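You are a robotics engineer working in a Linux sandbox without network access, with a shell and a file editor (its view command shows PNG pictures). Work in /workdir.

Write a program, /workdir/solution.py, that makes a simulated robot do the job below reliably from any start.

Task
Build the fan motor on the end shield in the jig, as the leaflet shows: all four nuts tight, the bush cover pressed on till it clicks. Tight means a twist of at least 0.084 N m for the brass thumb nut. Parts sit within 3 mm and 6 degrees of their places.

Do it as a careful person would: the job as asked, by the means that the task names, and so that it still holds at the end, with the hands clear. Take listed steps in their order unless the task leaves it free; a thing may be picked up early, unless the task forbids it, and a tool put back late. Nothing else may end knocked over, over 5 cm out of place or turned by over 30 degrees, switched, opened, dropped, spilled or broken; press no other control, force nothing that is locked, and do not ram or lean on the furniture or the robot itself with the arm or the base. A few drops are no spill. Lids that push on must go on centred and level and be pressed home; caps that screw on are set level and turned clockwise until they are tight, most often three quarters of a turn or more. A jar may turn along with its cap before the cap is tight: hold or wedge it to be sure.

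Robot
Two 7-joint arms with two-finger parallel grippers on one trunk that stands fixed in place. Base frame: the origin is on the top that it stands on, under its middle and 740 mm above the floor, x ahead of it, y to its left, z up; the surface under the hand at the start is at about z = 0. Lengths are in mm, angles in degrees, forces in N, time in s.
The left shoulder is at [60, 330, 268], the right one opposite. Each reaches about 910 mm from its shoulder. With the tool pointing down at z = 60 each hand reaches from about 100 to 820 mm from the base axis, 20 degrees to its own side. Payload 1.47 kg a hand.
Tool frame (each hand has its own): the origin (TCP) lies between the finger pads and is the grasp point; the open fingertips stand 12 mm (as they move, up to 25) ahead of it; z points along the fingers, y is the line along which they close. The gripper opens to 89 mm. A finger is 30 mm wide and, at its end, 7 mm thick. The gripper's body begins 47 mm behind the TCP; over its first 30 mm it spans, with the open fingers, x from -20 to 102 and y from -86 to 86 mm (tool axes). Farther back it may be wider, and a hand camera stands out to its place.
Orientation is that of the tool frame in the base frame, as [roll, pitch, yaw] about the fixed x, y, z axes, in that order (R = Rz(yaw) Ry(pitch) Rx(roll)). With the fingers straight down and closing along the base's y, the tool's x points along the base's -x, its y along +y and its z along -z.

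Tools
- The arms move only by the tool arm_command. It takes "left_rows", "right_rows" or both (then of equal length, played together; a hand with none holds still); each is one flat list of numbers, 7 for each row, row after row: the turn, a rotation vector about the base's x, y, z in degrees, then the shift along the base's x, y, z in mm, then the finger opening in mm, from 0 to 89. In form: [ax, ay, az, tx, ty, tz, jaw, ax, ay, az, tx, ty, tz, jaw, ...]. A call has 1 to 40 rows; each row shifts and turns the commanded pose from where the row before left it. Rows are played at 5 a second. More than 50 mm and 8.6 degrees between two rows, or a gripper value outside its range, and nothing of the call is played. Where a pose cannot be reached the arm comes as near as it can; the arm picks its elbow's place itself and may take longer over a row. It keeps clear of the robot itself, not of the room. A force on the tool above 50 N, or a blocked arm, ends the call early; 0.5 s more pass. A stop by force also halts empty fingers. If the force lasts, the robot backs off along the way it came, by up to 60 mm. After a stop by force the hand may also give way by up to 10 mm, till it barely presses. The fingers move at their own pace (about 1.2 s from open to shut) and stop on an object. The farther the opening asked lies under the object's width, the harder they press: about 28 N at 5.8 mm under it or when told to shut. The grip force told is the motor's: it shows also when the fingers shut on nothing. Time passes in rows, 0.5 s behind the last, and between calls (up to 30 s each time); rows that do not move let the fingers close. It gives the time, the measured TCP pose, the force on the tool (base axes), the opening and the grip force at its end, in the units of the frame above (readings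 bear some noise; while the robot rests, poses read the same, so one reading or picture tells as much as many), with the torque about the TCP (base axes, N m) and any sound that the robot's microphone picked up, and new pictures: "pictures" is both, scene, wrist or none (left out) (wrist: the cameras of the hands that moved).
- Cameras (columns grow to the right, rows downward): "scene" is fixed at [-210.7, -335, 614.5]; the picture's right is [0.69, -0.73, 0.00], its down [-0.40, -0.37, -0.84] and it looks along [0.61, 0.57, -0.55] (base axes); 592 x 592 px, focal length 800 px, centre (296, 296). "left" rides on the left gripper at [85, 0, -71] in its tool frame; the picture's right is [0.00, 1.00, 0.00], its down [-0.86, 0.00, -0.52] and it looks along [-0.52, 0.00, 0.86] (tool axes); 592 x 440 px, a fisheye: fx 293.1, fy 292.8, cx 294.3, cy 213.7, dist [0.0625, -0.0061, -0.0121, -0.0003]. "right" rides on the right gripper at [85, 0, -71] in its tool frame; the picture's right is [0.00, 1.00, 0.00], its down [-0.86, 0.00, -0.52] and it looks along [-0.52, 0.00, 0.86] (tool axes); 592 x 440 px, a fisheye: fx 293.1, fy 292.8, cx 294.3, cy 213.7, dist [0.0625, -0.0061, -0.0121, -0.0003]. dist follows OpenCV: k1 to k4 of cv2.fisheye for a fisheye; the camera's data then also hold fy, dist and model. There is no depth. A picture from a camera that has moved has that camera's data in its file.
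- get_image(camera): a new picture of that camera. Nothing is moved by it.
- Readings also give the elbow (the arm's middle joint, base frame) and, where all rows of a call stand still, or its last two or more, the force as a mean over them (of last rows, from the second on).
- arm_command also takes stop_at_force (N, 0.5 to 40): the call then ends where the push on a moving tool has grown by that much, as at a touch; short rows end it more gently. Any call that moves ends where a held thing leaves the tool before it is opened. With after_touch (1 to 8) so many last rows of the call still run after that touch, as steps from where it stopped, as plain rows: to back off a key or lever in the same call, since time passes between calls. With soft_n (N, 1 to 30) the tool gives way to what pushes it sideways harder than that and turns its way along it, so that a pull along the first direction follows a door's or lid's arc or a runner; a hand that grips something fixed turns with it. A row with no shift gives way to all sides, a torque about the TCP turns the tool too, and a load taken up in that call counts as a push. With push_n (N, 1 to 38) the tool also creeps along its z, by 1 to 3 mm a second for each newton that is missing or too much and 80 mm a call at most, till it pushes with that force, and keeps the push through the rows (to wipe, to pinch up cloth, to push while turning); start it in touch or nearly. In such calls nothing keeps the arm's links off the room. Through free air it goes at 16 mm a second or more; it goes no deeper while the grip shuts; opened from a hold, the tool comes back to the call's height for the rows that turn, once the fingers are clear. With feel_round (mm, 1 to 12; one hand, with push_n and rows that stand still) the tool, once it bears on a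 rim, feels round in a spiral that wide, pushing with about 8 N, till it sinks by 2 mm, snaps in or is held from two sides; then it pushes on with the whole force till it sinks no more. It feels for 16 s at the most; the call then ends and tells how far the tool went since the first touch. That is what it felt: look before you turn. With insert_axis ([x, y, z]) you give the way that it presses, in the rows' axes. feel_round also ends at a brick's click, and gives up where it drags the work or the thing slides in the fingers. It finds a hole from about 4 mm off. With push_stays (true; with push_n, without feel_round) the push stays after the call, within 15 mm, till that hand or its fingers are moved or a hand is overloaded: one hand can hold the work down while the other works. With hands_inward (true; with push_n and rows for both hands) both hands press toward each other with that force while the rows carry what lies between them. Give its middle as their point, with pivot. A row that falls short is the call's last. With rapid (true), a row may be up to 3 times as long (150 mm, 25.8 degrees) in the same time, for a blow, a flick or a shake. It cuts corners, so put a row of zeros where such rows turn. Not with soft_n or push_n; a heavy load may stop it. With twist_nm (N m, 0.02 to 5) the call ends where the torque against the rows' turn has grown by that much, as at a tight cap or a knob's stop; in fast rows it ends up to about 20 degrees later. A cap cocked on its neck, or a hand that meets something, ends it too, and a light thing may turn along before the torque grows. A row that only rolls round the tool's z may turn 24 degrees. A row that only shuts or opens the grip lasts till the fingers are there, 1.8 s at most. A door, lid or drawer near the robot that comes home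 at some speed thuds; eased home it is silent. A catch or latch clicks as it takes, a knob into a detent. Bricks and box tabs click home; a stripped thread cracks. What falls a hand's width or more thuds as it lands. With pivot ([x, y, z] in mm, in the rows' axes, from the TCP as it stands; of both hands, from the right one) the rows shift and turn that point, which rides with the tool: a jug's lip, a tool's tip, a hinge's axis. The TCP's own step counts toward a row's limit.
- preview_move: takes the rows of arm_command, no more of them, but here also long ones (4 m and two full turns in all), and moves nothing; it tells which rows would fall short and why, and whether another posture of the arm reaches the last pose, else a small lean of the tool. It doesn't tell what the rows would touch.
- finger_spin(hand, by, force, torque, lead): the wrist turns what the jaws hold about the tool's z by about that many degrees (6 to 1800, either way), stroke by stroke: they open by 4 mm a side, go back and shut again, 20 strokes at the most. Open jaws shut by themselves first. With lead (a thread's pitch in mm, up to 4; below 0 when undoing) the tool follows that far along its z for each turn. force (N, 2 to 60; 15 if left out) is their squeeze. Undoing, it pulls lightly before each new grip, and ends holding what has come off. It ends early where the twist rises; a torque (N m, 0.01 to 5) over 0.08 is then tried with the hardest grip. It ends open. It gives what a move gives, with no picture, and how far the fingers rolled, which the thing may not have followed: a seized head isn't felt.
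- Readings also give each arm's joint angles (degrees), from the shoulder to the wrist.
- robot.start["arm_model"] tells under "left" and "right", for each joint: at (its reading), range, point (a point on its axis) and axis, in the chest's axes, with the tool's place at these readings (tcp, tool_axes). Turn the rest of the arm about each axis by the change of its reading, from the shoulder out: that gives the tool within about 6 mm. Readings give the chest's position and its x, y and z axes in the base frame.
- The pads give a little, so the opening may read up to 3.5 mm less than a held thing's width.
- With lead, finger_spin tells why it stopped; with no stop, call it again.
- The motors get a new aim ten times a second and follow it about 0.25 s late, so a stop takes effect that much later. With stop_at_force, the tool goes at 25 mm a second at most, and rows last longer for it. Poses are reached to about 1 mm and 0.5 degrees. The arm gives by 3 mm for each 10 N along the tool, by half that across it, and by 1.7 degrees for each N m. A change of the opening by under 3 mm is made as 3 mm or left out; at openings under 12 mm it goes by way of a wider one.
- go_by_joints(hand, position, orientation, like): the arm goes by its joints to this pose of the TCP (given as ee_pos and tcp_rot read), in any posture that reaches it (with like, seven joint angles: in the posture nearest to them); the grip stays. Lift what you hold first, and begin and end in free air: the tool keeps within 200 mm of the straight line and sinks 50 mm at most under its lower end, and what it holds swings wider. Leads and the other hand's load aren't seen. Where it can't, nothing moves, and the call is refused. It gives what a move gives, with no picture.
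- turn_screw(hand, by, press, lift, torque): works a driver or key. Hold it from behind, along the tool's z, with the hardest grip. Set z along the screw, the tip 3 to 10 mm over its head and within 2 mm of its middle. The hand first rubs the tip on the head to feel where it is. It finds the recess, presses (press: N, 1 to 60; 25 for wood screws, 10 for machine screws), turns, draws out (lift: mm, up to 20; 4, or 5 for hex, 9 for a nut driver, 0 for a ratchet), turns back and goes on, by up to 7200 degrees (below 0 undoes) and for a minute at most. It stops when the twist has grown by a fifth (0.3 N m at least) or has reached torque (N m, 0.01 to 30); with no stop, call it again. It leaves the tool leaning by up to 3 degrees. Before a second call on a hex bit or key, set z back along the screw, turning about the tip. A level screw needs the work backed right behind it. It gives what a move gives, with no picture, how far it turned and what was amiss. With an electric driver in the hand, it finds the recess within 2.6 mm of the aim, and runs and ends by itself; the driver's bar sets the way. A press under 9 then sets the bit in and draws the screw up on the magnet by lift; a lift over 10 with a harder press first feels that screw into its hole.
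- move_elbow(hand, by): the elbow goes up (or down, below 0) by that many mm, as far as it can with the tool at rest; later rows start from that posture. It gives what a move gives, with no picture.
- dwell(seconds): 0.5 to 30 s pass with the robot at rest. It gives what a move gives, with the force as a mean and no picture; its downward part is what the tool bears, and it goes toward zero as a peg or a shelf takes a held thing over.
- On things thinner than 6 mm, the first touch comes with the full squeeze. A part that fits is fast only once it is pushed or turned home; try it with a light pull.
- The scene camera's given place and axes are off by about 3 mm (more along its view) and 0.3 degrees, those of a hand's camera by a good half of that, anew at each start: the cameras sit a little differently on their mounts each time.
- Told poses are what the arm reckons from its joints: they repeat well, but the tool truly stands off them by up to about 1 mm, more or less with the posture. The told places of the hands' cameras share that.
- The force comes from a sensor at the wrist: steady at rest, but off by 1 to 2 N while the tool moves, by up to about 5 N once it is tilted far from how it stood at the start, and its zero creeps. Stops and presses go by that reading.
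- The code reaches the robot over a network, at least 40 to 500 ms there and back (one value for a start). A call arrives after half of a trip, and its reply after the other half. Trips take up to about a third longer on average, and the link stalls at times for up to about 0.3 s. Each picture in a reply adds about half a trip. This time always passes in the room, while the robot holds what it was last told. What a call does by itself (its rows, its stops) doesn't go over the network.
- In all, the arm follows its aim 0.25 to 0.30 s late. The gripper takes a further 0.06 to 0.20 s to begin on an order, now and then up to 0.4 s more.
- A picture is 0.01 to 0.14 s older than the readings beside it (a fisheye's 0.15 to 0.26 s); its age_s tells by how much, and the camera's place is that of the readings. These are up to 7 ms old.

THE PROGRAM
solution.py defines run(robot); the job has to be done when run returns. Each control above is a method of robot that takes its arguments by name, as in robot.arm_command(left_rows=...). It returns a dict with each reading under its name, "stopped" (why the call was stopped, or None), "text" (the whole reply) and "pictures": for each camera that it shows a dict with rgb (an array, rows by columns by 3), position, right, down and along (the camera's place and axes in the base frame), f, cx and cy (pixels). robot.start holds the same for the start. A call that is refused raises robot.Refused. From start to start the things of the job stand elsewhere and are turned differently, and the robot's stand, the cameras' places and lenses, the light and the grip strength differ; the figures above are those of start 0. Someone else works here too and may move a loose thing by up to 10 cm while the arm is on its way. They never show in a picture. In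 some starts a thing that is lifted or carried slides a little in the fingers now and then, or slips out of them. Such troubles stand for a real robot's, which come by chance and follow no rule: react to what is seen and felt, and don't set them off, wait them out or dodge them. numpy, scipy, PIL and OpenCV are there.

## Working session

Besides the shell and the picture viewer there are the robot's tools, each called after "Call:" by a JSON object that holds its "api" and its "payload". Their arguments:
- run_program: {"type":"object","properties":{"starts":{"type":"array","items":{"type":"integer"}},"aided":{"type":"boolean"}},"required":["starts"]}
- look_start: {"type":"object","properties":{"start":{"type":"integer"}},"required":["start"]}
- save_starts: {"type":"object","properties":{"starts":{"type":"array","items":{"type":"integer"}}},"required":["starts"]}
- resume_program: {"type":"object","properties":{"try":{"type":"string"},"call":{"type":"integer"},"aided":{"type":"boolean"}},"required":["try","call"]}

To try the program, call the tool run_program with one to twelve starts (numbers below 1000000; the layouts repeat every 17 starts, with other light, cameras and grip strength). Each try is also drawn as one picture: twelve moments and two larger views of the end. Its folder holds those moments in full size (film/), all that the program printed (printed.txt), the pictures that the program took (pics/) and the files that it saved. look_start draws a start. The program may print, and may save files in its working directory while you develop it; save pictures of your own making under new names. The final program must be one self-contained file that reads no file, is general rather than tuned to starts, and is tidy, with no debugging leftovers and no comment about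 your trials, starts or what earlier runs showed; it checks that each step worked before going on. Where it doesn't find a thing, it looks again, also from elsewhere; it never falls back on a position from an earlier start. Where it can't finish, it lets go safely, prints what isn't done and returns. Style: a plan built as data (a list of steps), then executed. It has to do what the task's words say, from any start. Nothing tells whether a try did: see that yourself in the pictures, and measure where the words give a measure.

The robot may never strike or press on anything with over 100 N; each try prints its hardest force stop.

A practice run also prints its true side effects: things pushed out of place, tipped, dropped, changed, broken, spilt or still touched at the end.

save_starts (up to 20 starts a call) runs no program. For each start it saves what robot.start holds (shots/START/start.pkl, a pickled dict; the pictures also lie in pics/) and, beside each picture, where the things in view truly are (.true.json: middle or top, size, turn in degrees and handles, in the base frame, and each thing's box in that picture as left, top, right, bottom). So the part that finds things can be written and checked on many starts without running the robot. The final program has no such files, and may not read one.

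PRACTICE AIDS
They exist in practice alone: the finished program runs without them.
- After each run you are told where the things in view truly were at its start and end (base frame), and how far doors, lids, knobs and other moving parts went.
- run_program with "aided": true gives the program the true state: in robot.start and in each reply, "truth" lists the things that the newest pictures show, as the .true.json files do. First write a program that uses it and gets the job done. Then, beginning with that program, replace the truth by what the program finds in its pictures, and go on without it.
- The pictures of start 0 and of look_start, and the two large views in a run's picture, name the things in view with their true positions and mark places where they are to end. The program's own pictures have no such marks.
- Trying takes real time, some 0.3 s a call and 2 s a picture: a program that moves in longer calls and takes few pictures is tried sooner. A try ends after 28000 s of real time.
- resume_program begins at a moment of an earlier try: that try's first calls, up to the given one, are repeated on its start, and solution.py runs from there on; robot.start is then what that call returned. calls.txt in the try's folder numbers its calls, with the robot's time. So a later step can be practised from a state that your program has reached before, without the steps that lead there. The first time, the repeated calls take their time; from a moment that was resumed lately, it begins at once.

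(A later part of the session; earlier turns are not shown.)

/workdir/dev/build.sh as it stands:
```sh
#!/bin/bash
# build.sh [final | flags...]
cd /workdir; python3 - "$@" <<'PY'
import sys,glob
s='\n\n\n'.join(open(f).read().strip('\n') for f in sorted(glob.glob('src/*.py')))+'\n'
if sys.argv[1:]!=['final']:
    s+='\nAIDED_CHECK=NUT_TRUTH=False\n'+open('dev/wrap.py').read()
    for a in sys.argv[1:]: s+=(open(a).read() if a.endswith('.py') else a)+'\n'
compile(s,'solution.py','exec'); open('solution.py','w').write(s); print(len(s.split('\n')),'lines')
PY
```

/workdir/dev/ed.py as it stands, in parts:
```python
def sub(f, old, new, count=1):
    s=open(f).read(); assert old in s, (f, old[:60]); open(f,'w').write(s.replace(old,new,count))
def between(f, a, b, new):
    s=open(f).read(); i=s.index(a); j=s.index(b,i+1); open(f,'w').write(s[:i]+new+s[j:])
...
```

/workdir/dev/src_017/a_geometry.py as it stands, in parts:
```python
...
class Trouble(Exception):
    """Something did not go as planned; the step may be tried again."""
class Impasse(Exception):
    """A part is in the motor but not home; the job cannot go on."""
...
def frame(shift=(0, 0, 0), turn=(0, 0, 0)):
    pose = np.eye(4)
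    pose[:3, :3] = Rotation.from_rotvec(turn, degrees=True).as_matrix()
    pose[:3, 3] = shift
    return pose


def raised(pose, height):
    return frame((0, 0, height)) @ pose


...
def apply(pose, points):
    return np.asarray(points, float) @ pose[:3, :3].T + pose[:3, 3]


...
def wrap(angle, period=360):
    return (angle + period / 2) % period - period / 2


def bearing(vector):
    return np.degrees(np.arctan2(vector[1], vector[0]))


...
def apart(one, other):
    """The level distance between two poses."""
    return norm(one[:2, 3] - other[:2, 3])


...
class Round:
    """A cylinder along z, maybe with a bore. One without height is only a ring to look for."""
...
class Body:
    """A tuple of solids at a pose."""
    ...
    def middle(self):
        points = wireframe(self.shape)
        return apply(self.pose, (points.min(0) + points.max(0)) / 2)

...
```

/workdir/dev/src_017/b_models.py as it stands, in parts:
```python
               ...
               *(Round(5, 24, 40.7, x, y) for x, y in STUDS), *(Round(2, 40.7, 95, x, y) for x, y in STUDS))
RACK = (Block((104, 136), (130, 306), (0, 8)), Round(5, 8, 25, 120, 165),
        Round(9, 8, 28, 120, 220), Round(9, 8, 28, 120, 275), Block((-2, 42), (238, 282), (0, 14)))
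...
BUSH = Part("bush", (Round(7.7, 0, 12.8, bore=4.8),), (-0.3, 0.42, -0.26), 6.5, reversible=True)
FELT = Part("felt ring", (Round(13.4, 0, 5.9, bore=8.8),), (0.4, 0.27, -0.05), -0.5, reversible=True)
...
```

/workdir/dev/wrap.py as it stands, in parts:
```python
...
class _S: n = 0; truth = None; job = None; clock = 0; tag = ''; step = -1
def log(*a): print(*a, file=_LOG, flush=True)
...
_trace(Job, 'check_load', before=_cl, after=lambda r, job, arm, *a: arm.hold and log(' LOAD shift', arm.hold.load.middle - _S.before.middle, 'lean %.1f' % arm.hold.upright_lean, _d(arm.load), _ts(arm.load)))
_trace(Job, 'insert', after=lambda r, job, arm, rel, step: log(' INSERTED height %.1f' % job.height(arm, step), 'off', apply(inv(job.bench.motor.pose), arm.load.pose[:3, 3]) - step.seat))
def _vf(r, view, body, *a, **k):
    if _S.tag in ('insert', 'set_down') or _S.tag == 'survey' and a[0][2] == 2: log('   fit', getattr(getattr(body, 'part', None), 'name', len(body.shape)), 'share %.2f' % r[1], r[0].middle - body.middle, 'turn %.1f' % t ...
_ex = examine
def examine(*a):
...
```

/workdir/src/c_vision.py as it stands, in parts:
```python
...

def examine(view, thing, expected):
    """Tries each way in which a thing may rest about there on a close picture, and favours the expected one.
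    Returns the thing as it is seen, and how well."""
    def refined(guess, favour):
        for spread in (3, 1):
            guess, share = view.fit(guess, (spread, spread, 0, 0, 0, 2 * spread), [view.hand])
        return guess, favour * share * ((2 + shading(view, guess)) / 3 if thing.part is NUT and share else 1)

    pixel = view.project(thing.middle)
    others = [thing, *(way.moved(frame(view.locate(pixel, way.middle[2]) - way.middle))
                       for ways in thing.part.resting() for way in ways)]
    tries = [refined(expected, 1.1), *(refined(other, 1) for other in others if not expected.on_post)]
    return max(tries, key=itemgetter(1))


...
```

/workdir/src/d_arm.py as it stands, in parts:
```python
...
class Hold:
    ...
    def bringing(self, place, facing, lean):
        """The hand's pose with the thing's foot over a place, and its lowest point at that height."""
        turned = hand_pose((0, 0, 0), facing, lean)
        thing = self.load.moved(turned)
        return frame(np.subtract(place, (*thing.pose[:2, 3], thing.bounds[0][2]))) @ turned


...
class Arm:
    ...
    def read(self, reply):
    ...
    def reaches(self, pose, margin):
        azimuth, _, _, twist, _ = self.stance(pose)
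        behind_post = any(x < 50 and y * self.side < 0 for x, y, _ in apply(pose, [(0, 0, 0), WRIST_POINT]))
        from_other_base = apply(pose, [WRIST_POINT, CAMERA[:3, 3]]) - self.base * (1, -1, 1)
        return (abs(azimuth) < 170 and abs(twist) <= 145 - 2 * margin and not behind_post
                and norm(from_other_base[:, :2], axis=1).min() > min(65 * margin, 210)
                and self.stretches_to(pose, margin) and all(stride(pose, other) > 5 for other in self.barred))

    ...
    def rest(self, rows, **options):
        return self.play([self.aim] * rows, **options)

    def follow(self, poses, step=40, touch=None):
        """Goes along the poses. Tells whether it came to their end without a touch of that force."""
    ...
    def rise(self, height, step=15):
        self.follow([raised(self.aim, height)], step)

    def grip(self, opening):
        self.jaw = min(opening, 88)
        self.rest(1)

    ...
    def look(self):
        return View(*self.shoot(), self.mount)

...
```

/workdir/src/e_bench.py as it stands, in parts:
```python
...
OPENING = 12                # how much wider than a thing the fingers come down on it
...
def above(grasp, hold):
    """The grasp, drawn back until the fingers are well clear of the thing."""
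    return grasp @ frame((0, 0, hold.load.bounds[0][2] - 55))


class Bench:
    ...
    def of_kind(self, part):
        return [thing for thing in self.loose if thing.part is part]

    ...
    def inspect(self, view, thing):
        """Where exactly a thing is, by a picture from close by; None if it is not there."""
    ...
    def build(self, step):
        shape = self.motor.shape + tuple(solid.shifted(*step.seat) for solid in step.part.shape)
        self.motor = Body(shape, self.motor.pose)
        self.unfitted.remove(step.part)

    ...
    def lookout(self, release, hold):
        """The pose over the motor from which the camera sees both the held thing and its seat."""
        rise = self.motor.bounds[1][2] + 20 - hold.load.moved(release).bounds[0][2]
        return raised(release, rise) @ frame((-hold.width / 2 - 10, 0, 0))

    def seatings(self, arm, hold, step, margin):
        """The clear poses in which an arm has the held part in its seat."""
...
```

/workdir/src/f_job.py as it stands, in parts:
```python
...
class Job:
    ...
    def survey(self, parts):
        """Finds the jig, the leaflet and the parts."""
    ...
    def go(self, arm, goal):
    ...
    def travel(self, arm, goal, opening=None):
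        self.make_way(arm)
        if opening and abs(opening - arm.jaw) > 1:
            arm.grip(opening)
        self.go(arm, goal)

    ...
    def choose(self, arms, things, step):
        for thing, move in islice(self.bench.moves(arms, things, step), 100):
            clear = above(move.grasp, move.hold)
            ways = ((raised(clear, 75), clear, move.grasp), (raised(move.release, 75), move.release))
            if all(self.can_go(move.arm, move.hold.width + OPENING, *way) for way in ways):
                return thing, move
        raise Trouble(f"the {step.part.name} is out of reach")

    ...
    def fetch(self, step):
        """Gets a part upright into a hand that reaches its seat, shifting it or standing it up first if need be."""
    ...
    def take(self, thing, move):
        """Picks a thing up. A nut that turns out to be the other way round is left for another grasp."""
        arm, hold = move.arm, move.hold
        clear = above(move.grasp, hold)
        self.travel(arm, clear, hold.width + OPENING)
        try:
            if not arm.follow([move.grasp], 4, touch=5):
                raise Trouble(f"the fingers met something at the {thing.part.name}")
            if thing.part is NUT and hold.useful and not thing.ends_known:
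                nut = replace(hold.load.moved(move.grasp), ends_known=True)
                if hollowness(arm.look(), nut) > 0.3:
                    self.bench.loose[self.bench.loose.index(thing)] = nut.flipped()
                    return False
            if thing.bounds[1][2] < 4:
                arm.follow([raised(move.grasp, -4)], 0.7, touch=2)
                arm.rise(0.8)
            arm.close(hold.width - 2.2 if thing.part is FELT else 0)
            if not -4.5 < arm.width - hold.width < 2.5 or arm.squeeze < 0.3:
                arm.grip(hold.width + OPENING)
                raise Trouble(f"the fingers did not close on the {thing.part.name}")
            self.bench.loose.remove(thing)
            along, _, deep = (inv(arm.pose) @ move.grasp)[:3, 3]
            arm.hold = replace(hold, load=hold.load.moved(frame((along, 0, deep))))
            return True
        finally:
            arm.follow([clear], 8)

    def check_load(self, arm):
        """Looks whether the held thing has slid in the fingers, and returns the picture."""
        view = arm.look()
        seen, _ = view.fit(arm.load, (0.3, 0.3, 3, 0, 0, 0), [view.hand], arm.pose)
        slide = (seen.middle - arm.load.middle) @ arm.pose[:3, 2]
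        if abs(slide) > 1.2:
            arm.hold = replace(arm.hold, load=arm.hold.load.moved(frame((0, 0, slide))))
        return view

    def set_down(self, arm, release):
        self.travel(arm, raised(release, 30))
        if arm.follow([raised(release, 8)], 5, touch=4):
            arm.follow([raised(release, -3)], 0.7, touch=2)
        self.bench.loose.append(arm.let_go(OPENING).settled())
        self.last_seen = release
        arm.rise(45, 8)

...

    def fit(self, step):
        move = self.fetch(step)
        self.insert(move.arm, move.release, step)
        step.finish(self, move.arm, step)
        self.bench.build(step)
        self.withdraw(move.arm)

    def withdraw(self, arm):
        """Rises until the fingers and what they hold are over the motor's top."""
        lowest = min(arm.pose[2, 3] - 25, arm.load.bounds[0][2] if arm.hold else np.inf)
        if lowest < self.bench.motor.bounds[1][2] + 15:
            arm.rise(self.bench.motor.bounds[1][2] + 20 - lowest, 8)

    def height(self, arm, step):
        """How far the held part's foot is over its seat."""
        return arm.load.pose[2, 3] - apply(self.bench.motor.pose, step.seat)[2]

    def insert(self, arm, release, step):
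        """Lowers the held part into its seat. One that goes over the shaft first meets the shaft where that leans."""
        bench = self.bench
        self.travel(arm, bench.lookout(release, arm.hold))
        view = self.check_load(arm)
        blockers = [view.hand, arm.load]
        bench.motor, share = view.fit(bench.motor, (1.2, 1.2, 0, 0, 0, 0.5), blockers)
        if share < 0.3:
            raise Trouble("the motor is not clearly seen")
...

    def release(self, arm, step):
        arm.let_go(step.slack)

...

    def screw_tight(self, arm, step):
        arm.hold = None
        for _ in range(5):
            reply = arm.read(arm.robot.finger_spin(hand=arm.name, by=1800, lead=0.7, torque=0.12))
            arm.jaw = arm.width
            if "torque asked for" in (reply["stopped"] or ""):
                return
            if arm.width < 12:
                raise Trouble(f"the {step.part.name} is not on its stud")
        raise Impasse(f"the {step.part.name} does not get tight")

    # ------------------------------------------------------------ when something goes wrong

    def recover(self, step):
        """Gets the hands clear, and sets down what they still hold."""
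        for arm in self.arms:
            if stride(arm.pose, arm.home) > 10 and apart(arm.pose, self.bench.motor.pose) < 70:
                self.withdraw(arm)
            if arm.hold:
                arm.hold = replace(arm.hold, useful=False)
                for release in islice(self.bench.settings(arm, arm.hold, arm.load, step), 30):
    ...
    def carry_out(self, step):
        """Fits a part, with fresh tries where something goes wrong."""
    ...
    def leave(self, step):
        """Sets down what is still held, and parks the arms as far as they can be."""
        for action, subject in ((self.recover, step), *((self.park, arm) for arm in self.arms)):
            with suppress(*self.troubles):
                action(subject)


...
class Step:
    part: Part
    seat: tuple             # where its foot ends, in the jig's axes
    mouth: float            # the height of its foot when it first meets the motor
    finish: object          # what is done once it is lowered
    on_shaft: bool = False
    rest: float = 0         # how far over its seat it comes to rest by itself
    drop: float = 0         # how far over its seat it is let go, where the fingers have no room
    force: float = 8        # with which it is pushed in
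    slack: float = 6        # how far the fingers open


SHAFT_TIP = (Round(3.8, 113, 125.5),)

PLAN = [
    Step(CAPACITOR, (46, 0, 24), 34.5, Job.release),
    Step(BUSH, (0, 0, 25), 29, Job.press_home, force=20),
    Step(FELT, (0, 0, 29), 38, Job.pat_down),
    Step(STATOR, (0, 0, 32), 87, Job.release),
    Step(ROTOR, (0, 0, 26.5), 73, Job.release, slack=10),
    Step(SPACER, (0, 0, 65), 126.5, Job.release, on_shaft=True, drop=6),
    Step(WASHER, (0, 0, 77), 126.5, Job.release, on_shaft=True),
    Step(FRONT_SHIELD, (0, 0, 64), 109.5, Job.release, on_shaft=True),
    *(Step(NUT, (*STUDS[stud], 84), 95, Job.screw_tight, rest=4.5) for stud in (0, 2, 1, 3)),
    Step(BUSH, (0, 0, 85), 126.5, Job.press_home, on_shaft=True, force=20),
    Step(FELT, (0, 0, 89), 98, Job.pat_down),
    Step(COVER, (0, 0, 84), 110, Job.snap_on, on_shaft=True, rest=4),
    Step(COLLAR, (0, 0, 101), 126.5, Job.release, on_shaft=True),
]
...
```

```bash
cd /workdir; cp -r src dev/src_020; cat dev/ed.py; python3 - <<'E'
exec(open('/workdir/dev/ed.py').read())
# shaft tip
sub(B,'''RACK = (''','''SHAFT_TIP = (Round(3.8, 100, 124.1), Round(2.6, 125.5, 125.5), Round(2.8, 125.5, 125.5))
RACK = (''')
sub(F,'''SHAFT_TIP = (Round(3.8, 113, 125.5),)

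''','')
sub(C,'''def examine(view''','''def find_tip(view, jig, sway, blockers):
    """The shift from the motor's axis to the shaft's tip, which may lean that far aside."""
    blockers = [*blockers, Body((Round(4, 0, 108),), jig)]
    shifts = [(x, y, 0) for x, y in product(1.2 * np.arange(-3, 4), repeat=2) if np.hypot(x, y) < sway]
    fits = [view.fit(Body(SHAFT_TIP, frame(shift) @ jig), (0.8, 0.8, 0, 0, 0, 0), blockers) for shift in shifts]
    tip, _ = max(fits, key=lambda fit: fit[1] - 0.01 * apart(fit[0].pose, jig))
    return frame((tip.pose - jig)[:3, 3])


def examine(view''')
sub(F,'''    on_shaft: bool = False
''','''    sway: float = 0         # how far aside the shaft's tip may lean, if it goes over the shaft
''')
s=open(F).read()
s=s.replace('Job.release, on_shaft=True, drop=6','Job.release, sway=3.7, drop=6').replace('(0, 0, 77), 126.5, Job.release, on_shaft=True','(0, 0, 77), 126.5, Job.release, sway=3.7').replace('109.5, Job.release, on_shaft=True','109.5, Job.release, sway=3.7').replace('Job.press_home, on_shaft=True','Job.press_home, sway=3.7').replace('Job.snap_on, on_shaft=True','Job.snap_on, sway=1').replace('(0, 0, 101), 126.5, Job.release, on_shaft=True','(0, 0, 101), 126.5, Job.release, sway=1')
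open(F,'w').write(s)
between(F,'    def fit(self, step):','    def withdraw(','''    def fit(self, step):
        """Fetches a part and fits it. Where it does not go in, it is tried again from another side."""
        move = self.fetch(step)
        arm = move.arm
        for release in [move.release, *self.bench.seatings(arm, arm.hold, step, 3)][:3]:
            if self.insert(arm, release, step):
                step.finish(self, arm, step)
                self.bench.build(step)
                return self.withdraw(arm)
            self.withdraw(arm)
        raise Trouble(f"the {step.part.name} does not go down into its seat")

''')
between(F,'    def insert(self','    def release(self','''    def seated(self, arm, near, step):
        """The hand's pose with the held part in its seat, square with the jig and turned about as that pose."""
        jig = self.bench.motor.pose
        facing = bearing(near[:3, 1]) + 90
        facing -= wrap(facing - bearing(jig[:3, 0]), 90)
        return arm.hold.bringing(apply(jig, step.seat), facing, arm.hold.upright_lean)

    def way_in(self, arm, release, step):
        """Looks at the motor from close by, and returns the hand's way down from where the held part first
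        meets it. A part that goes over the shaft meets the shaft where that leans."""
        bench = self.bench
        self.travel(arm, bench.lookout(release, arm.hold))
        view = self.check_load(arm)
        blockers = [view.hand, arm.load]
        bench.motor, share = view.fit(bench.motor, (1.2, 1.2, 0, 0, 0, 0.5), blockers)
        if share < 0.3:
            raise Trouble("the motor is not clearly seen")
        seated = self.seated(arm, release, step)
        entry, bottom = raised(seated, step.mouth - step.seat[2]), raised(seated, step.drop or -3)
        if not step.sway:
            return entry, bottom
        aside = find_tip(view, bench.motor.pose, step.sway, blockers)
        return aside @ entry, aside @ raised(entry, -4), raised(entry, -11), bottom

    def insert(self, arm, release, step):
        """Lowers the held part, feeling round where it is held up. Tells whether it has come to its seat."""
        entry, *way, bottom = self.way_in(arm, release, step)
        arm.follow([raised(entry, arm.pose[2, 3] - entry[2, 3])])
        if not arm.follow([raised(entry, 4)], 5, touch=4):
            return False
        for reach in (2.5, 3.5, 4, None):
            if arm.follow([*way, bottom], 1.5, touch=4) or self.height(arm, step) < step.rest + 1.2 or not reach:
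                break
            arm.rest(3, push_n=step.force, feel_round=reach)
            if self.height(arm, step) < step.rest + 1.2:
                break
            way = [pose for pose in way if pose[2, 3] < arm.pose[2, 3] - 3][-1:]
            if not way:
                bottom = raised(arm.pose, bottom[2, 3] - arm.pose[2, 3])
        return (self.height(arm, step) < max(step.rest, step.drop) + 2.5
                and apart(arm.pose, self.seated(arm, release, step)) < 7)

''')
between(F,'    def screw_tight(self','    # ------------------------------------------------------------ when something','''    def screw_tight(self, arm, step):
        """Spins a nut down. Where the spinning leaves the arm askew, the hand rises off the nut and comes anew."""
        seated = self.seated(arm, arm.pose, step)
        arm.hold = None
        for _ in range(8):
            stopped = arm.read(arm.robot.finger_spin(hand=arm.name, by=1800, lead=0.7, torque=0.12))["stopped"]
            arm.jaw = arm.width
            if stopped and "torque asked for" in stopped:
                return
            if arm.width < 10:
                raise Trouble(f"the {step.part.name} is not on its stud")
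            if stopped or arm.elbow_aside > 60:
                grasp = raised(seated, max(arm.pose[2, 3] - seated[2, 3], 0))
                arm.grip(20)
                self.withdraw(arm)
                self.go(arm, raised(grasp, 55))
                arm.follow([grasp], 4, touch=4)
        raise Impasse(f"the {step.part.name} does not get tight")

''')
sub(F,'''                arm.follow([raised(move.grasp, -4)], 0.7, touch=2)
                arm.rise(0.8)
''','''                arm.follow([raised(move.grasp, -4)], 0.7, touch=3)
''')
sub(F,'if abs(slide) > 1.2:','if slide > 1.5:')
sub(F,'has slid in the fingers','has slid down in the fingers')
sub(D,'> min(65 * margin, 210)','> min(130 * margin - 195, 210)')
E
awk 'length>120' src/*.py; sed -i "s/^_trace(Job, 'insert', after=lambda r, job, arm, rel, step: log(' INSERTED height/_trace(Job, 'insert', after=lambda r, job, arm, rel, step: log(' INSERTED', r, 'height/" dev/wrap.py; python3 - <<'E'
s=open('/workdir/dev/wrap.py').read()
s=s.replace("    if _S.tag in ('insert', 'set_down') or","    if body.shape is SHAFT_TIP: return\n    if _S.tag in ('insert', 'set_down') or")
s=s.replace("_ex = examine","_ft = find_tip\ndef find_tip(*a):\n    r = _ft(*a); log('   TIP', r[:3, 3]); return r\n_ex = examine")
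open('/workdir/dev/wrap.py','w').write(s)
E
cat dev/probe2.py; cd dev; python3 dry.py 13 15 11
```

```text
def sub(f, old, new, count=1):
    s=open(f).read(); assert old in s, (f, old[:60]); open(f,'w').write(s.replace(old,new,count))
def between(f, a, b, new):
    s=open(f).read(); i=s.index(a); j=s.index(b,i+1); open(f,'w').write(s[:i]+new+s[j:])
A,B,C,D,E,F=[f'/workdir/src/{n}.py' for n in 'a_geometry b_models c_vision d_arm e_bench f_job'.split()]

def run(robot):
    job = Job(robot); arm = job.right
    arm.rise(max(5, 345 - arm.pose[2, 3]), 40); arm.go_by_joints(arm.pose_at(15, 270, 340))
    A, B, C = [], [], []
    def err(P): d = inv(P) @ arm.pose; return np.r_[(arm.pose - P)[:3, 3], Rotation.from_matrix(d[:3, :3]).as_rotvec(degrees=True)]
    for i in range(14):
        P = arm.pose_at(10 + 8 * (i % 3), 330, 250, 20 * (i % 2))
        arm.go_by_joints(P); A.append(err(P)); E = []
        for k in range(6):
            arm.read(robot.arm_command(right_rows=[0, 0, 0, 0, 0, -2, 88] * 3, **({'stop_at_force': 4} if k % 2 else {}))); P = raised(P, -6); E.append(err(P))
        B.append(np.mean(E, 0)); C.append(np.std(E, 0, ddof=1))
    A, B = np.array(A), np.array(B)
    np.set_printoptions(precision=2, suppress=True)
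    print('goto err sd', A.std(0), 'mean', A.mean(0)); print('later mean sd', B.std(0), 'mean', B.mean(0)); print('later minus goto sd', (B - A).std(0)); print('within', np.mean(C, 0))
L13 homes 29 -59 | nut l SHIFT [-82, 152, 30, 24, -20]>[-74, 285, 30, 0, -20] | bush r SHIFT [85, 580, 31, -135, -30]>[77, 487, 31, -44, -30] | cpu 7 rows 871 hops 127
L15 homes 59 -14 | bush l SHIFT [-41, 125, 34, -6, -20]>[-50, 277, 34, 0, -20] | stato l SHIFT [99, 169, 38, 67, -20]>[86, 276, 38, 0, -20] | cpu 6 rows 885 hops 121
L11 homes 59 14 | cover l SHIFT [-45, 181, 32, -7, -10]>[-58, 283, 32, 0, -10] | cpu 7 rows 822 hops 109
```

```bash
cd /workdir; cat > dev/probe3.py <<'E'
def _run(robot):
    job = Job(robot); job.survey([s.part for s in PLAN]); b = job.bench
    if norm(b.motor.pose[:2, 3] - (250, 14)) < 10:
        b.loose = [t for t in b.loose if t.part is not BUSH or t.middle[1] > 200]
        step = PLAN[1]
        arms = job.arms
        for k in range(3):
            try:
                thing, move = job.choose([job.right], b.of_kind(BUSH), step)
                job.travel(move.arm, above(move.grasp, move.hold), move.hold.width + OPENING)
                thing = b.inspect(move.arm.look(), thing)
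                thing, move = job.choose([job.right], [thing], step)
                job.take(thing, move); job.set_down(move.arm, move.release); break
            except job.troubles as e: log('TROUBLE', e)
        job.carry_out(step)
        return job.leave(step)
    for step in (PLAN[6], PLAN[2]):
        for k in range(5):
            try:
                job.recover(step)
                if step.part is FELT and k: b.loose = [t for t in b.loose if t.part is not FELT or not t.on_post]
                move = job.fetch(step); arm = move.arm
                job.travel(arm, b.lookout(move.release, arm.hold)); job.check_load(arm)
                for _ in range(2): arm.rise(45, 45); arm.rise(-45, 45)
                job.check_load(arm)
            except job.troubles as e: log('TROUBLE', e)
    job.leave(step)
E
dev/build.sh dev/probe3.py
```

```text
1643 lines
```

Call:
{"api": "run_program", "payload": {"starts": [98,64,96,56], "aided": true}}

```text
start 98: the program ran to its end; ended at 139 s after 96 calls; force stops 0; side effects: none; picture: runs/021_start98/film.png
truly, at the start (base frame, mm): bronze bush middle [266.0, -133.0, 7.0], turned -35.0 degrees; felt oil ring middle [369.0, 289.0, 23.0], turned -97.0 degrees; bronze bush middle [100.0, 256.0, 7.0], turned 40.0 degrees; felt oil ring middle [370.0, 234.0, 23.0], turned -90.0 degrees; wound stator middle [503.0, 302.0, 21.0], turned -174.0 degrees; cage rotor middle [217.0, 346.0, 50.0], turned -96.0 degrees; blue spacer middle [309.0, 180.0, 6.0], turned 159.0 degrees; red fibre washer middle [370.0, 179.0, 22.0], turned -90.0 degrees; front end shield middle [228.0, 181.0, 13.0], turned -114.0 degrees; white shaft collar middle [358.0, 4.0, 8.0], turned -91.0 degrees; box capacitor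 middle [212.0, -164.0, 16.0], turned -52.0 degrees; brass thumb nut middle [83.0, 177.0, 7.0], turned -58.0 degrees; brass thumb nut middle [281.0, -278.0, 7.0], turned -30.0 degrees; brass thumb nut middle [306.0, -203.0, 7.0], turned 135.0 degrees; brass thumb nut middle [220.0, 115.0, 7.0], turned 70.0 degrees; black bush cover middle [379.0, -361.0, 8.0], turned 72.0 degrees
truly, at the end (base frame, mm): felt oil ring middle [369.0, 289.0, 23.0], turned -97.0 degrees; bronze bush middle [96.0, 258.0, 7.0], turned 36.0 degrees; felt oil ring middle [370.0, 234.0, 23.0], turned -90.0 degrees; wound stator middle [503.0, 302.0, 21.0], turned -174.0 degrees; cage rotor middle [217.0, 346.0, 50.0], turned -96.0 degrees; blue spacer middle [309.0, 180.0, 6.0], turned 159.0 degrees; red fibre washer middle [370.0, 179.0, 22.0], turned -90.0 degrees; front end shield middle [228.0, 181.0, 13.0], turned -114.0 degrees; white shaft collar middle [358.0, 4.0, 8.0], turned -91.0 degrees; box capacitor middle [212.0, -164.0, 16.0], turned -52.0 degrees; brass thumb nut middle [83.0, 177.0, 7.0], turned -58.0 degrees; brass thumb nut middle [281.0, -278.0, 7.0], turned -30.0 degrees; brass thumb nut middle [306.0, -203.0, 7.0], turned 135.0 degrees; black bush cover middle [379.0, -361.0, 8.0], turned 72.0 degrees
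Trying again: the fingers did not close on the bush.
Trying again: the bush is out of reach.
Trying again: the bush is out of reach.
Trying again: the bush is out of reach.
Trying again: the bush is out of reach.
Trying again: the bush is out of reach.
Trying again: the bush is out of reach.
2, in approach
    thing, move = self.choose(self.arms, self.find(step.part), step)
                  ~~~~~~~~~~~^^^^^^^^^^^^^^^^^^^^^^^^^^^^^^^^^^^^^^^
  File "solution.py", line 1244, in choose
    raise Trouble(f"the {step.part.name} is out of reach")
<run_path>.Trouble: the bush is out of reach

start 64: the program ran to its end; ended at 159 s after 112 calls; force stops 0; side effects: none; picture: runs/021_start64/film.png
truly, at the start (base frame, mm): bronze bush middle [266.0, -133.0, 7.0], turned -35.0 degrees; felt oil ring middle [369.0, 289.0, 23.0], turned -97.0 degrees; bronze bush middle [100.0, 256.0, 7.0], turned 40.0 degrees; felt oil ring middle [370.0, 234.0, 23.0], turned -90.0 degrees; wound stator middle [503.0, 302.0, 21.0], turned -174.0 degrees; cage rotor middle [217.0, 346.0, 50.0], turned -96.0 degrees; blue spacer middle [309.0, 180.0, 6.0], turned 159.0 degrees; red fibre washer middle [370.0, 179.0, 22.0], turned -90.0 degrees; front end shield middle [228.0, 181.0, 13.0], turned -114.0 degrees; white shaft collar middle [358.0, 4.0, 8.0], turned -91.0 degrees; box capacitor middle [212.0, -164.0, 16.0], turned -52.0 degrees; brass thumb nut middle [83.0, 177.0, 7.0], turned -58.0 degrees; brass thumb nut middle [281.0, -278.0, 7.0], turned -30.0 degrees; brass thumb nut middle [306.0, -203.0, 7.0], turned 135.0 degrees; brass thumb nut middle [220.0, 115.0, 7.0], turned 70.0 degrees; black bush cover middle [379.0, -361.0, 8.0], turned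 72.0 degrees
truly, at the end (base frame, mm): bronze bush middle [96.0, 259.0, 7.0], turned 35.0 degrees; wound stator middle [503.0, 302.0, 21.0], turned -174.0 degrees; cage rotor middle [217.0, 346.0, 50.0], turned -96.0 degrees; front end shield middle [228.0, 181.0, 13.0], turned -114.0 degrees; white shaft collar middle [358.0, 4.0, 8.0], turned -91.0 degrees; box capacitor middle [212.0, -164.0, 16.0], turned -52.0 degrees; brass thumb nut middle [83.0, 177.0, 7.0], turned -58.0 degrees; brass thumb nut middle [281.0, -278.0, 7.0], turned -30.0 degrees; brass thumb nut middle [306.0, -203.0, 7.0], turned 135.0 degrees; black bush cover middle [379.0, -361.0, 8.0], turned 72.0 degrees
Trying again: the fingers did not close on the bush.
Trying again: the fingers did not close on the bush.
Trying again: the bush is out of reach.
Trying again: the bush is out of reach.
Trying again: the bush is out of reach.
Trying again: the bush is out of reach.
Trying again: the bush is out of reach.
2, in approach
    thing, move = self.choose(self.arms, self.find(step.part), step)
                  ~~~~~~~~~~~^^^^^^^^^^^^^^^^^^^^^^^^^^^^^^^^^^^^^^^
  File "solution.py", line 1244, in choose
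    raise Trouble(f"the {step.part.name} is out of reach")
<run_path>.Trouble: the bush is out of reach

start 96: the program ran to its end; ended at 4751 s after 3756 calls; force stops 0; side effects: none; picture: runs/021_start96/film.png
truly, at the start (base frame, mm): bronze bush middle [422.0, 437.0, 7.0], turned -122.0 degrees; felt oil ring middle [607.0, 297.0, 23.0], turned -135.0 degrees; bronze bush middle [466.0, 262.0, 7.0], turned 128.0 degrees; felt oil ring middle [568.0, 258.0, 23.0], turned -135.0 degrees; wound stator middle [363.0, 394.0, 21.0], turned -122.0 degrees; cage rotor middle [307.0, 329.0, 50.0], turned 155.0 degrees; blue spacer middle [277.0, 94.0, 6.0], turned -139.0 degrees; red fibre washer middle [530.0, 219.0, 22.0], turned -135.0 degrees; front end shield middle [245.0, -11.0, 13.0], turned -89.0 degrees; white shaft collar middle [200.0, -79.0, 8.0], turned -126.0 degrees; box capacitor middle [108.0, 46.0, 16.0], turned 52.0 degrees; brass thumb nut middle [376.0, 60.0, 7.0], turned -73.0 degrees; brass thumb nut middle [283.0, 53.0, 7.0], turned -169.0 degrees; brass thumb nut middle [436.0, 206.0, 7.0], turned 58.0 degrees; brass thumb nut middle [114.0, -95.0, 7.0], turned 122.0 degrees; black bush cover middle [185.0, 204.0, 8.0], turned 23.0 degrees
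truly, at the end (base frame, mm): bronze bush middle [422.0, 437.0, 7.0], turned -122.0 degrees; felt oil ring middle [607.0, 297.0, 23.0], turned -135.0 degrees; bronze bush middle [466.0, 262.0, 7.0], turned 128.0 degrees; felt oil ring middle [415.0, 267.0, 3.0], turned 157.0 degrees; wound stator middle [363.0, 394.0, 21.0], turned -122.0 degrees; cage rotor middle [307.0, 329.0, 50.0], turned 155.0 degrees; blue spacer middle [277.0, 94.0, 6.0], turned -139.0 degrees; red fibre washer middle [314.0, 204.0, 28.0], turned 148.0 degrees; front end shield middle [245.0, -11.0, 13.0], turned -89.0 degrees; white shaft collar middle [200.0, -79.0, 8.0], turned -126.0 degrees; box capacitor middle [108.0, 46.0, 16.0], turned 52.0 degrees; brass thumb nut middle [376.0, 60.0, 7.0], turned -73.0 degrees; brass thumb nut middle [283.0, 53.0, 7.0], turned -169.0 degrees; brass thumb nut middle [436.0, 206.0, 7.0], turned 58.0 degrees; brass thumb nut middle [114.0, -95.0, 7.0], turned 122.0 degrees; black bush cover middle [185.0, 204.0, 8.0], turned 23.0 degrees

start 56: the program ran to its end; ended at 4230 s after 3607 calls; force stops 0; side effects: none; picture: runs/021_start56/film.png
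truly, at the start (base frame, mm): bronze bush middle [197.0, 215.0, 7.0], turned 33.0 degrees; felt oil ring middle [607.0, 296.0, 23.0], turned -135.0 degrees; bronze bush middle [627.0, 440.0, 7.0], turned -36.0 degrees; felt oil ring middle [569.0, 257.0, 23.0], turned -135.0 degrees; wound stator middle [255.0, 329.0, 21.0], turned 17.0 degrees; cage rotor middle [480.0, 141.0, 50.0], turned -92.0 degrees; blue spacer middle [552.0, 489.0, 6.0], turned 67.0 degrees; red fibre washer middle [530.0, 218.0, 22.0], turned -135.0 degrees; front end shield middle [172.0, 68.0, 13.0], turned 59.0 degrees; white shaft collar middle [366.0, 78.0, 8.0], turned 50.0 degrees; box capacitor middle [300.0, -7.0, 16.0], turned -82.0 degrees; brass thumb nut middle [386.0, 269.0, 7.0], turned 110.0 degrees; brass thumb nut middle [120.0, 31.0, 7.0], turned -150.0 degrees; brass thumb nut middle [143.0, -90.0, 7.0], turned 62.0 degrees; brass thumb nut middle [271.0, -64.0, 7.0], turned -167.0 degrees; black bush cover middle [379.0, 19.0, 8.0], turned -9.0 degrees
truly, at the end (base frame, mm): bronze bush middle [197.0, 215.0, 7.0], turned 33.0 degrees; felt oil ring middle [309.0, 200.0, 33.0], turned 174.0 degrees; bronze bush middle [627.0, 440.0, 7.0], turned -36.0 degrees; felt oil ring middle [324.0, 212.0, 38.0], turned 144.0 degrees; wound stator middle [255.0, 329.0, 21.0], turned 17.0 degrees; cage rotor middle [480.0, 141.0, 50.0], turned -92.0 degrees; blue spacer middle [552.0, 489.0, 6.0], turned 67.0 degrees; red fibre washer middle [311.0, 197.0, 28.0], turned 138.0 degrees; front end shield middle [172.0, 68.0, 13.0], turned 59.0 degrees; white shaft collar middle [366.0, 78.0, 8.0], turned 50.0 degrees; box capacitor middle [300.0, -7.0, 16.0], turned -82.0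 degrees; brass thumb nut middle [386.0, 269.0, 7.0], turned 110.0 degrees; brass thumb nut middle [120.0, 31.0, 7.0], turned -150.0 degrees; brass thumb nut middle [143.0, -90.0, 7.0], turned 62.0 degrees; brass thumb nut middle [271.0, -64.0, 7.0], turned -167.0 degrees; black bush cover middle [379.0, 19.0, 8.0], turned -9.0 degrees
```

```bash
cd /workdir; for s in 98 64; do awk '/^SURVEY/{f=1} f' runs/021_start$s/log.txt | cut -c1-210 | grep -v "^STEP\|out of reach$" | head -40; echo; done
```

```text
SURVEY jig [249.9  13.9   0. ] 0.1 missing []
  . 62 preview r ['right hand would fall short: row 11, 12 (row 11: the arm would meet the other arm; short by 24.0 mm and 6.0 degrees; another posture of the arm reaches the last pose)']
  . 63 preview r ['right hand would fall short: row 11, 12 (row 11: the arm would meet the other arm; short by 22.0 mm and 5.0 degrees; another posture of the arm reaches the last pose)']
  . 64 preview r ['right hand would fall short: row 11, 12 (row 11: the arm would meet the other arm; short by 21.0 mm and 4.0 degrees; no clear posture reaches the last pose from here; it does with the tool tu
  . 66 107s r go_by_joints [ 390.4 -203.5  229.8] F [ 0.2 -0.1 -0.2] w 88.8 0.0 e-0/-0
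  . 67 109s r go_by_joints [ 348.7 -432.4  285.1] F [0.2 0.  0.1] w 88.8 0.0 e-1/-2
  . 68 110s r go_by_joints [ 190.  -555.   339.8] F [0.1 0.  0.1] w 88.8 0.0 e-1/-6
  . 71 112s l 1r j27 [285.4 460.2 340.3] F [ 0.   0.2 -0.4] w 27.6 0.1 e-1/3
  . 73 114s l go_by_joints [270.6 327.7 248.3] F [ 0.3 -0.2  0.3] w 27.6 0.1 e0/-1
  . 74 115s l go_by_joints [198.4 247.  156.1] F [-0.4 -0.3 -0.3] w 27.6 0.0 e1/-3
  . 75 116s l go_by_joints [112.9 231.7  63.8] F [-0.5 -0.4  0. ] w 27.6 0.1 e-1/1
  . 76 118s l 2r j27 picture=wrist [113.1 231.6  63.9] F [-0.5 -0.5 -0.3] w 27.6 0.0 e-1/2
 INSPECT bush@[ 98.8 256.9   6.4] ax[0.0, 0.0, 1.0] yaw-0 -> bush@[100.5 251.7   7.7] ax[0.83, 0.55, 0.0] yaw33 score 0.59 TRUE [100.0, 256.0, 7.0] yaw 40.0 tilt 0 z [0.0, 13.0]
 TAKE l SHIFT bush@[100.5 251.7   7.7] ax[0.83, 0.55, 0.0] yaw33 [-62. 101.  31.   5. -40.] > [ 13. 293.  31.   1. -40.]
  . 79 120s l 1r j25 [113.1 231.6  63.9] F [-0.5 -0.4 -0.2] w 24.8 0.0 e-1/2
  . 81 121s l go_by_joints [120.4 221.   59.9] F [-0.6 -0.9 -0.8] w 24.8 0.1 e-2/2
  . 82 124s l 10r j25 stop_at=5 [107.3 241.2  30.6] F [-0.7 -1.1 -0.6] w 24.8 0.0 e-2/1
  . 83 125s l 1r j0 [108.1 239.9  31.9] F [ 0.1 -1.5  3.5] w 0.0 22.5 e-2/1
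  . 84 126s l 3r j0 [108.1 239.9  31.9] F [ 0.1 -1.5  3.5] w 0.0 21.9 e-2/1
  . 85 128s l 1r j25 [108.1 239.9  32. ] F [-0.8 -0.5 -0.3] w 24.8 0.1 e-2/1
  . 86 130s l 5r j25 [120.6 221.7  59.7] F [-1.1 -0.1 -0.2] w 24.8 0.1 e-1/2
 TROUBLE fit the fingers did not close on the bush
  . 90 132s l 2r j25 picture=wrist [120.8 221.4  59.9] F [-1.  -0.6 -0.7] w 24.8 0.1 e-1/2
 INSPECT bush@[100.5 251.7   7.7] ax[0.83, 0.55, 0.0] yaw33 -> bush@[ 94.9 259.6   6.4] ax[0.0, 0.0, 1.0] yaw-0 score 0.61 TRUE [96.0, 258.0, 7.0] yaw 36.0 tilt 0 z [0.0, 13.0]
  . 92 136s l go_by_joints [205.9 244.  153.3] F [ 0.  -0.5  0. ] w 24.8 0.1 e0/-1
  . 93 138s l go_by_joints [274.6 329.  247. ] F [ 0.4 -0.6 -0.1] w 24.8 0.0 e0/-0
  . 94 139s l go_by_joints [284.7 460.2 339.7] F [0.1 0.  0.2] w 24.8 0.0 e-1/3
  . 95 preview r ['right hand would fall short: row 12, 13, 14, 15, 16, 17, 18, 19, 20, 21, 22, 23, 24, 25, 26, 27, 28, 29, 30, 31, 32, 33, 34, 35, 36 (row 12: the arm would meet the other arm; short by 49.0 mm
  . 96 preview r ['right hand would fall short: row 12, 13, 14, 15, 16, 17, 18, 19, 20, 21, 22, 23, 24, 25, 26, 27, 28, 29, 30, 31, 32, 33, 34, 35, 36 (row 12: the arm would meet the other arm; short by 43.0 mm
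Traceback (most recent call last):
  File "solution.py", line 1611, in run
    try: _run(_Proxy(robot))
         ~~~~^^^^^^^^^^^^^^^
  File "solution.py", line 1629, in _run
    job.carry_out(step)
    ~~~~~~~~~~~~~^^^^^^
  File "solution.py", line 1457, in carry_out
    return self.fit(step)
           ~~~~~~~~^^^^^^
  File "solution.py", line 1599, in g

SURVEY jig [249.9  14.9  -0. ] 0.0 missing []
  . 61 preview r ['right hand would fall short: row 9, 10, 11, 12, 15 (row 9: the arm would meet the other arm; short by 3.0 mm and 1.0 degrees; no clear posture reaches the last pose from here; it does with th
  . 62 preview r ['right hand would fall short: row 11, 12 (row 11: the arm would meet the other arm; short by 23.0 mm and 6.0 degrees; another posture of the arm reaches the last pose)']
  . 63 preview r ['right hand would fall short: row 11, 12 (row 11: the arm would meet the other arm; short by 17.0 mm and 4.0 degrees; another posture of the arm reaches the last pose)']
  . 64 preview r ['right hand would fall short: row 11, 12 (row 11: the arm would meet the other arm; short by 17.0 mm and 3.0 degrees; no clear posture reaches the last pose from here; it does with the tool tu
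  . 66 112s r go_by_joints [ 391.3 -207.1  229.9] F [ 0.1 -0.4 -0.1] w 88.9 0.2 e-0/-1
  . 67 114s r go_by_joints [ 348.3 -434.6  285. ] F [ 0.1 -0.6  0. ] w 88.9 0.0 e0/2
  . 68 116s r go_by_joints [ 189.1 -555.2  340.2] F [-0.2 -0.3 -0.2] w 88.9 0.1 e-1/-6
  . 71 118s l 1r j27 [285.3 459.9 339.6] F [ 0.  -0.3  0. ] w 27.5 0.0 e-1/3
  . 73 119s l go_by_joints [270.6 327.7 247.4] F [ 0.6  0.  -0.2] w 27.5 0.0 e0/0
  . 74 121s l go_by_joints [198.3 246.4 156. ] F [ 0.7  0.2 -0.4] w 27.5 0.0 e1/-3
  . 75 122s l go_by_joints [113.7 230.7  64.4] F [ 0.2 -0.2  0.4] w 27.5 0.1 e-1/2
  . 76 123s l 2r j27 picture=wrist [113.8 230.7  64.3] F [ 0.  -0.5  0.2] w 27.5 0.1 e-1/2
 INSPECT bush@[ 99.2 256.3   6.4] ax[0.0, 0.0, 1.0] yaw-0 -> bush@[100.5 252.    7.7] ax[-0.83, -0.55, 0.0] yaw-147 score 0.60 TRUE [100.0, 256.0, 7.0] yaw 40.0 tilt 0 z [0.0, 13.0]
 TAKE l SHIFT bush@[100.5 252.    7.7] ax[-0.83, -0.55, 0.0] yaw-147 [-62. 101.  31.   5. -40.] > [ 13. 293.  31.   1. -40.]
  . 79 126s l 1r j25 [113.8 230.7  64.3] F [ 0.1 -0.3  0.1] w 24.4 0.1 e-1/2
  . 81 127s l go_by_joints [120.7 221.3  59.8] F [ 0.2 -0.3  0.5] w 24.4 0.0 e-2/2
  . 82 130s l 10r j25 stop_at=5 [107.6 241.3  31.2] F [ 0.4 -0.6  0.4] w 24.4 0.1 e-1/1
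  . 83 132s l 1r j0 [108.2 240.3  32.6] F [ 1.  -1.2  3.8] w 0.0 22.3 e-1/1
  . 84 133s l 3r j0 [108.2 240.3  32.5] F [ 1.3 -1.3  4. ] w 0.0 22.1 e-1/1
  . 85 134s l 1r j25 [107.4 241.4  31.2] F [ 0.5 -0.4  0.1] w 24.9 0.1 e-1/1
  . 86 136s l 5r j25 [119.7 222.7  56.8] F [ 0.  -0.1  0.2] w 24.9 0.0 e-1/1
 TROUBLE fit the fingers did not close on the bush
  . 90 137s l 1r j25 [119.9 222.5  60.1] F [ 0.3 -0.5  0.2] w 24.9 0.0 e-1/1
  . 91 138s l 1r j25 [121.2 221.3  58.9] F [ 0.1 -0.4  0.2] w 24.9 0.1 e-1/1
  . 92 139s l 2r j25 picture=wrist [121.1 221.4  58.9] F [ 0.3 -0.5  0.1] w 24.9 0.0 e-1/1
 INSPECT bush@[100.5 252.    7.7] ax[-0.83, -0.55, 0.0] yaw-147 -> bush@[ 98.9 256.    7.7] ax[-0.86, -0.52, 0.0] yaw-149 score 0.63 TRUE [96.0, 259.0, 7.0] yaw 35.0 tilt 0 z [0.0, 13.0]
 TAKE l SHIFT bush@[ 98.9 256.    7.7] ax[-0.86, -0.52, 0.0] yaw-149 [-62.  94.  31.   3. -30.] > [ 13. 290.  31.   1. -30.]
  . 96 142s l go_by_joints [114.1 231.   63.7] F [ 0.3 -0.2  0.3] w 24.9 0.1 e-0/0
  . 97 145s l 10r j25 stop_at=5 [103.7 248.1  30.2] F [ 0.2 -0.4  0.5] w 24.9 0.1 e0/-0
  . 98 146s l 1r j0 [103.9 246.8  30.2] F [ 0.1 -0.6  0.2] w 16.1 28.0 e0/1
  . 99 147s l 3r j0 [103.9 246.8  30.2] F [ 0.2 -0.5  0.6] w 16.1 28.3 e0/1
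  . 100 148s l 1r j25 [103.9 246.9  30.2] F [ 0.3 -0.4  0.5] w 24.9 0.1 e0/1
  . 101 150s l 5r j25 [113.6 230.9  63.3] F [ 0.2 -0.2  0.3] w 24.9 0.1 e0/-0
 TROUBLE fit the fingers did not close on the bush
  . 105 152s l 2r j25 picture=wrist [113.4 231.3  63.2] F [ 0.1 -0.2  0. ] w 24.9 0.0 e0/-0
 INSPECT bush@[ 98.9 256.    7.7] ax[-0.86, -0.52, 0.0] yaw-149 -> bush@[ 96.8 258.1   7.7] ax[0.52, -0.86, 0.0] yaw-59 score 0.54 TRUE [96.0, 259.0, 7.0] yaw 35.0 tilt 0 z [0.0, 13.0]
  . 106 preview l ["left hand would fall short: row 32, 33, 34, 35, 36 (row 32: the arm would meet the robot's body; short by 3.0 mm and 0.0 degrees; no clear posture reaches the last pose from here; it does wi
  . 108 156s l go_by_joints [197.9 247.  155.7] F [ 0.6  0.3 -0.3] w 24.9 0.0 e1/-3
  . 109 157s l go_by_joints [270.8 328.2 247.9] F [ 0.7  0.1 -0.3] w 24.9 0.1 e-0/1
```

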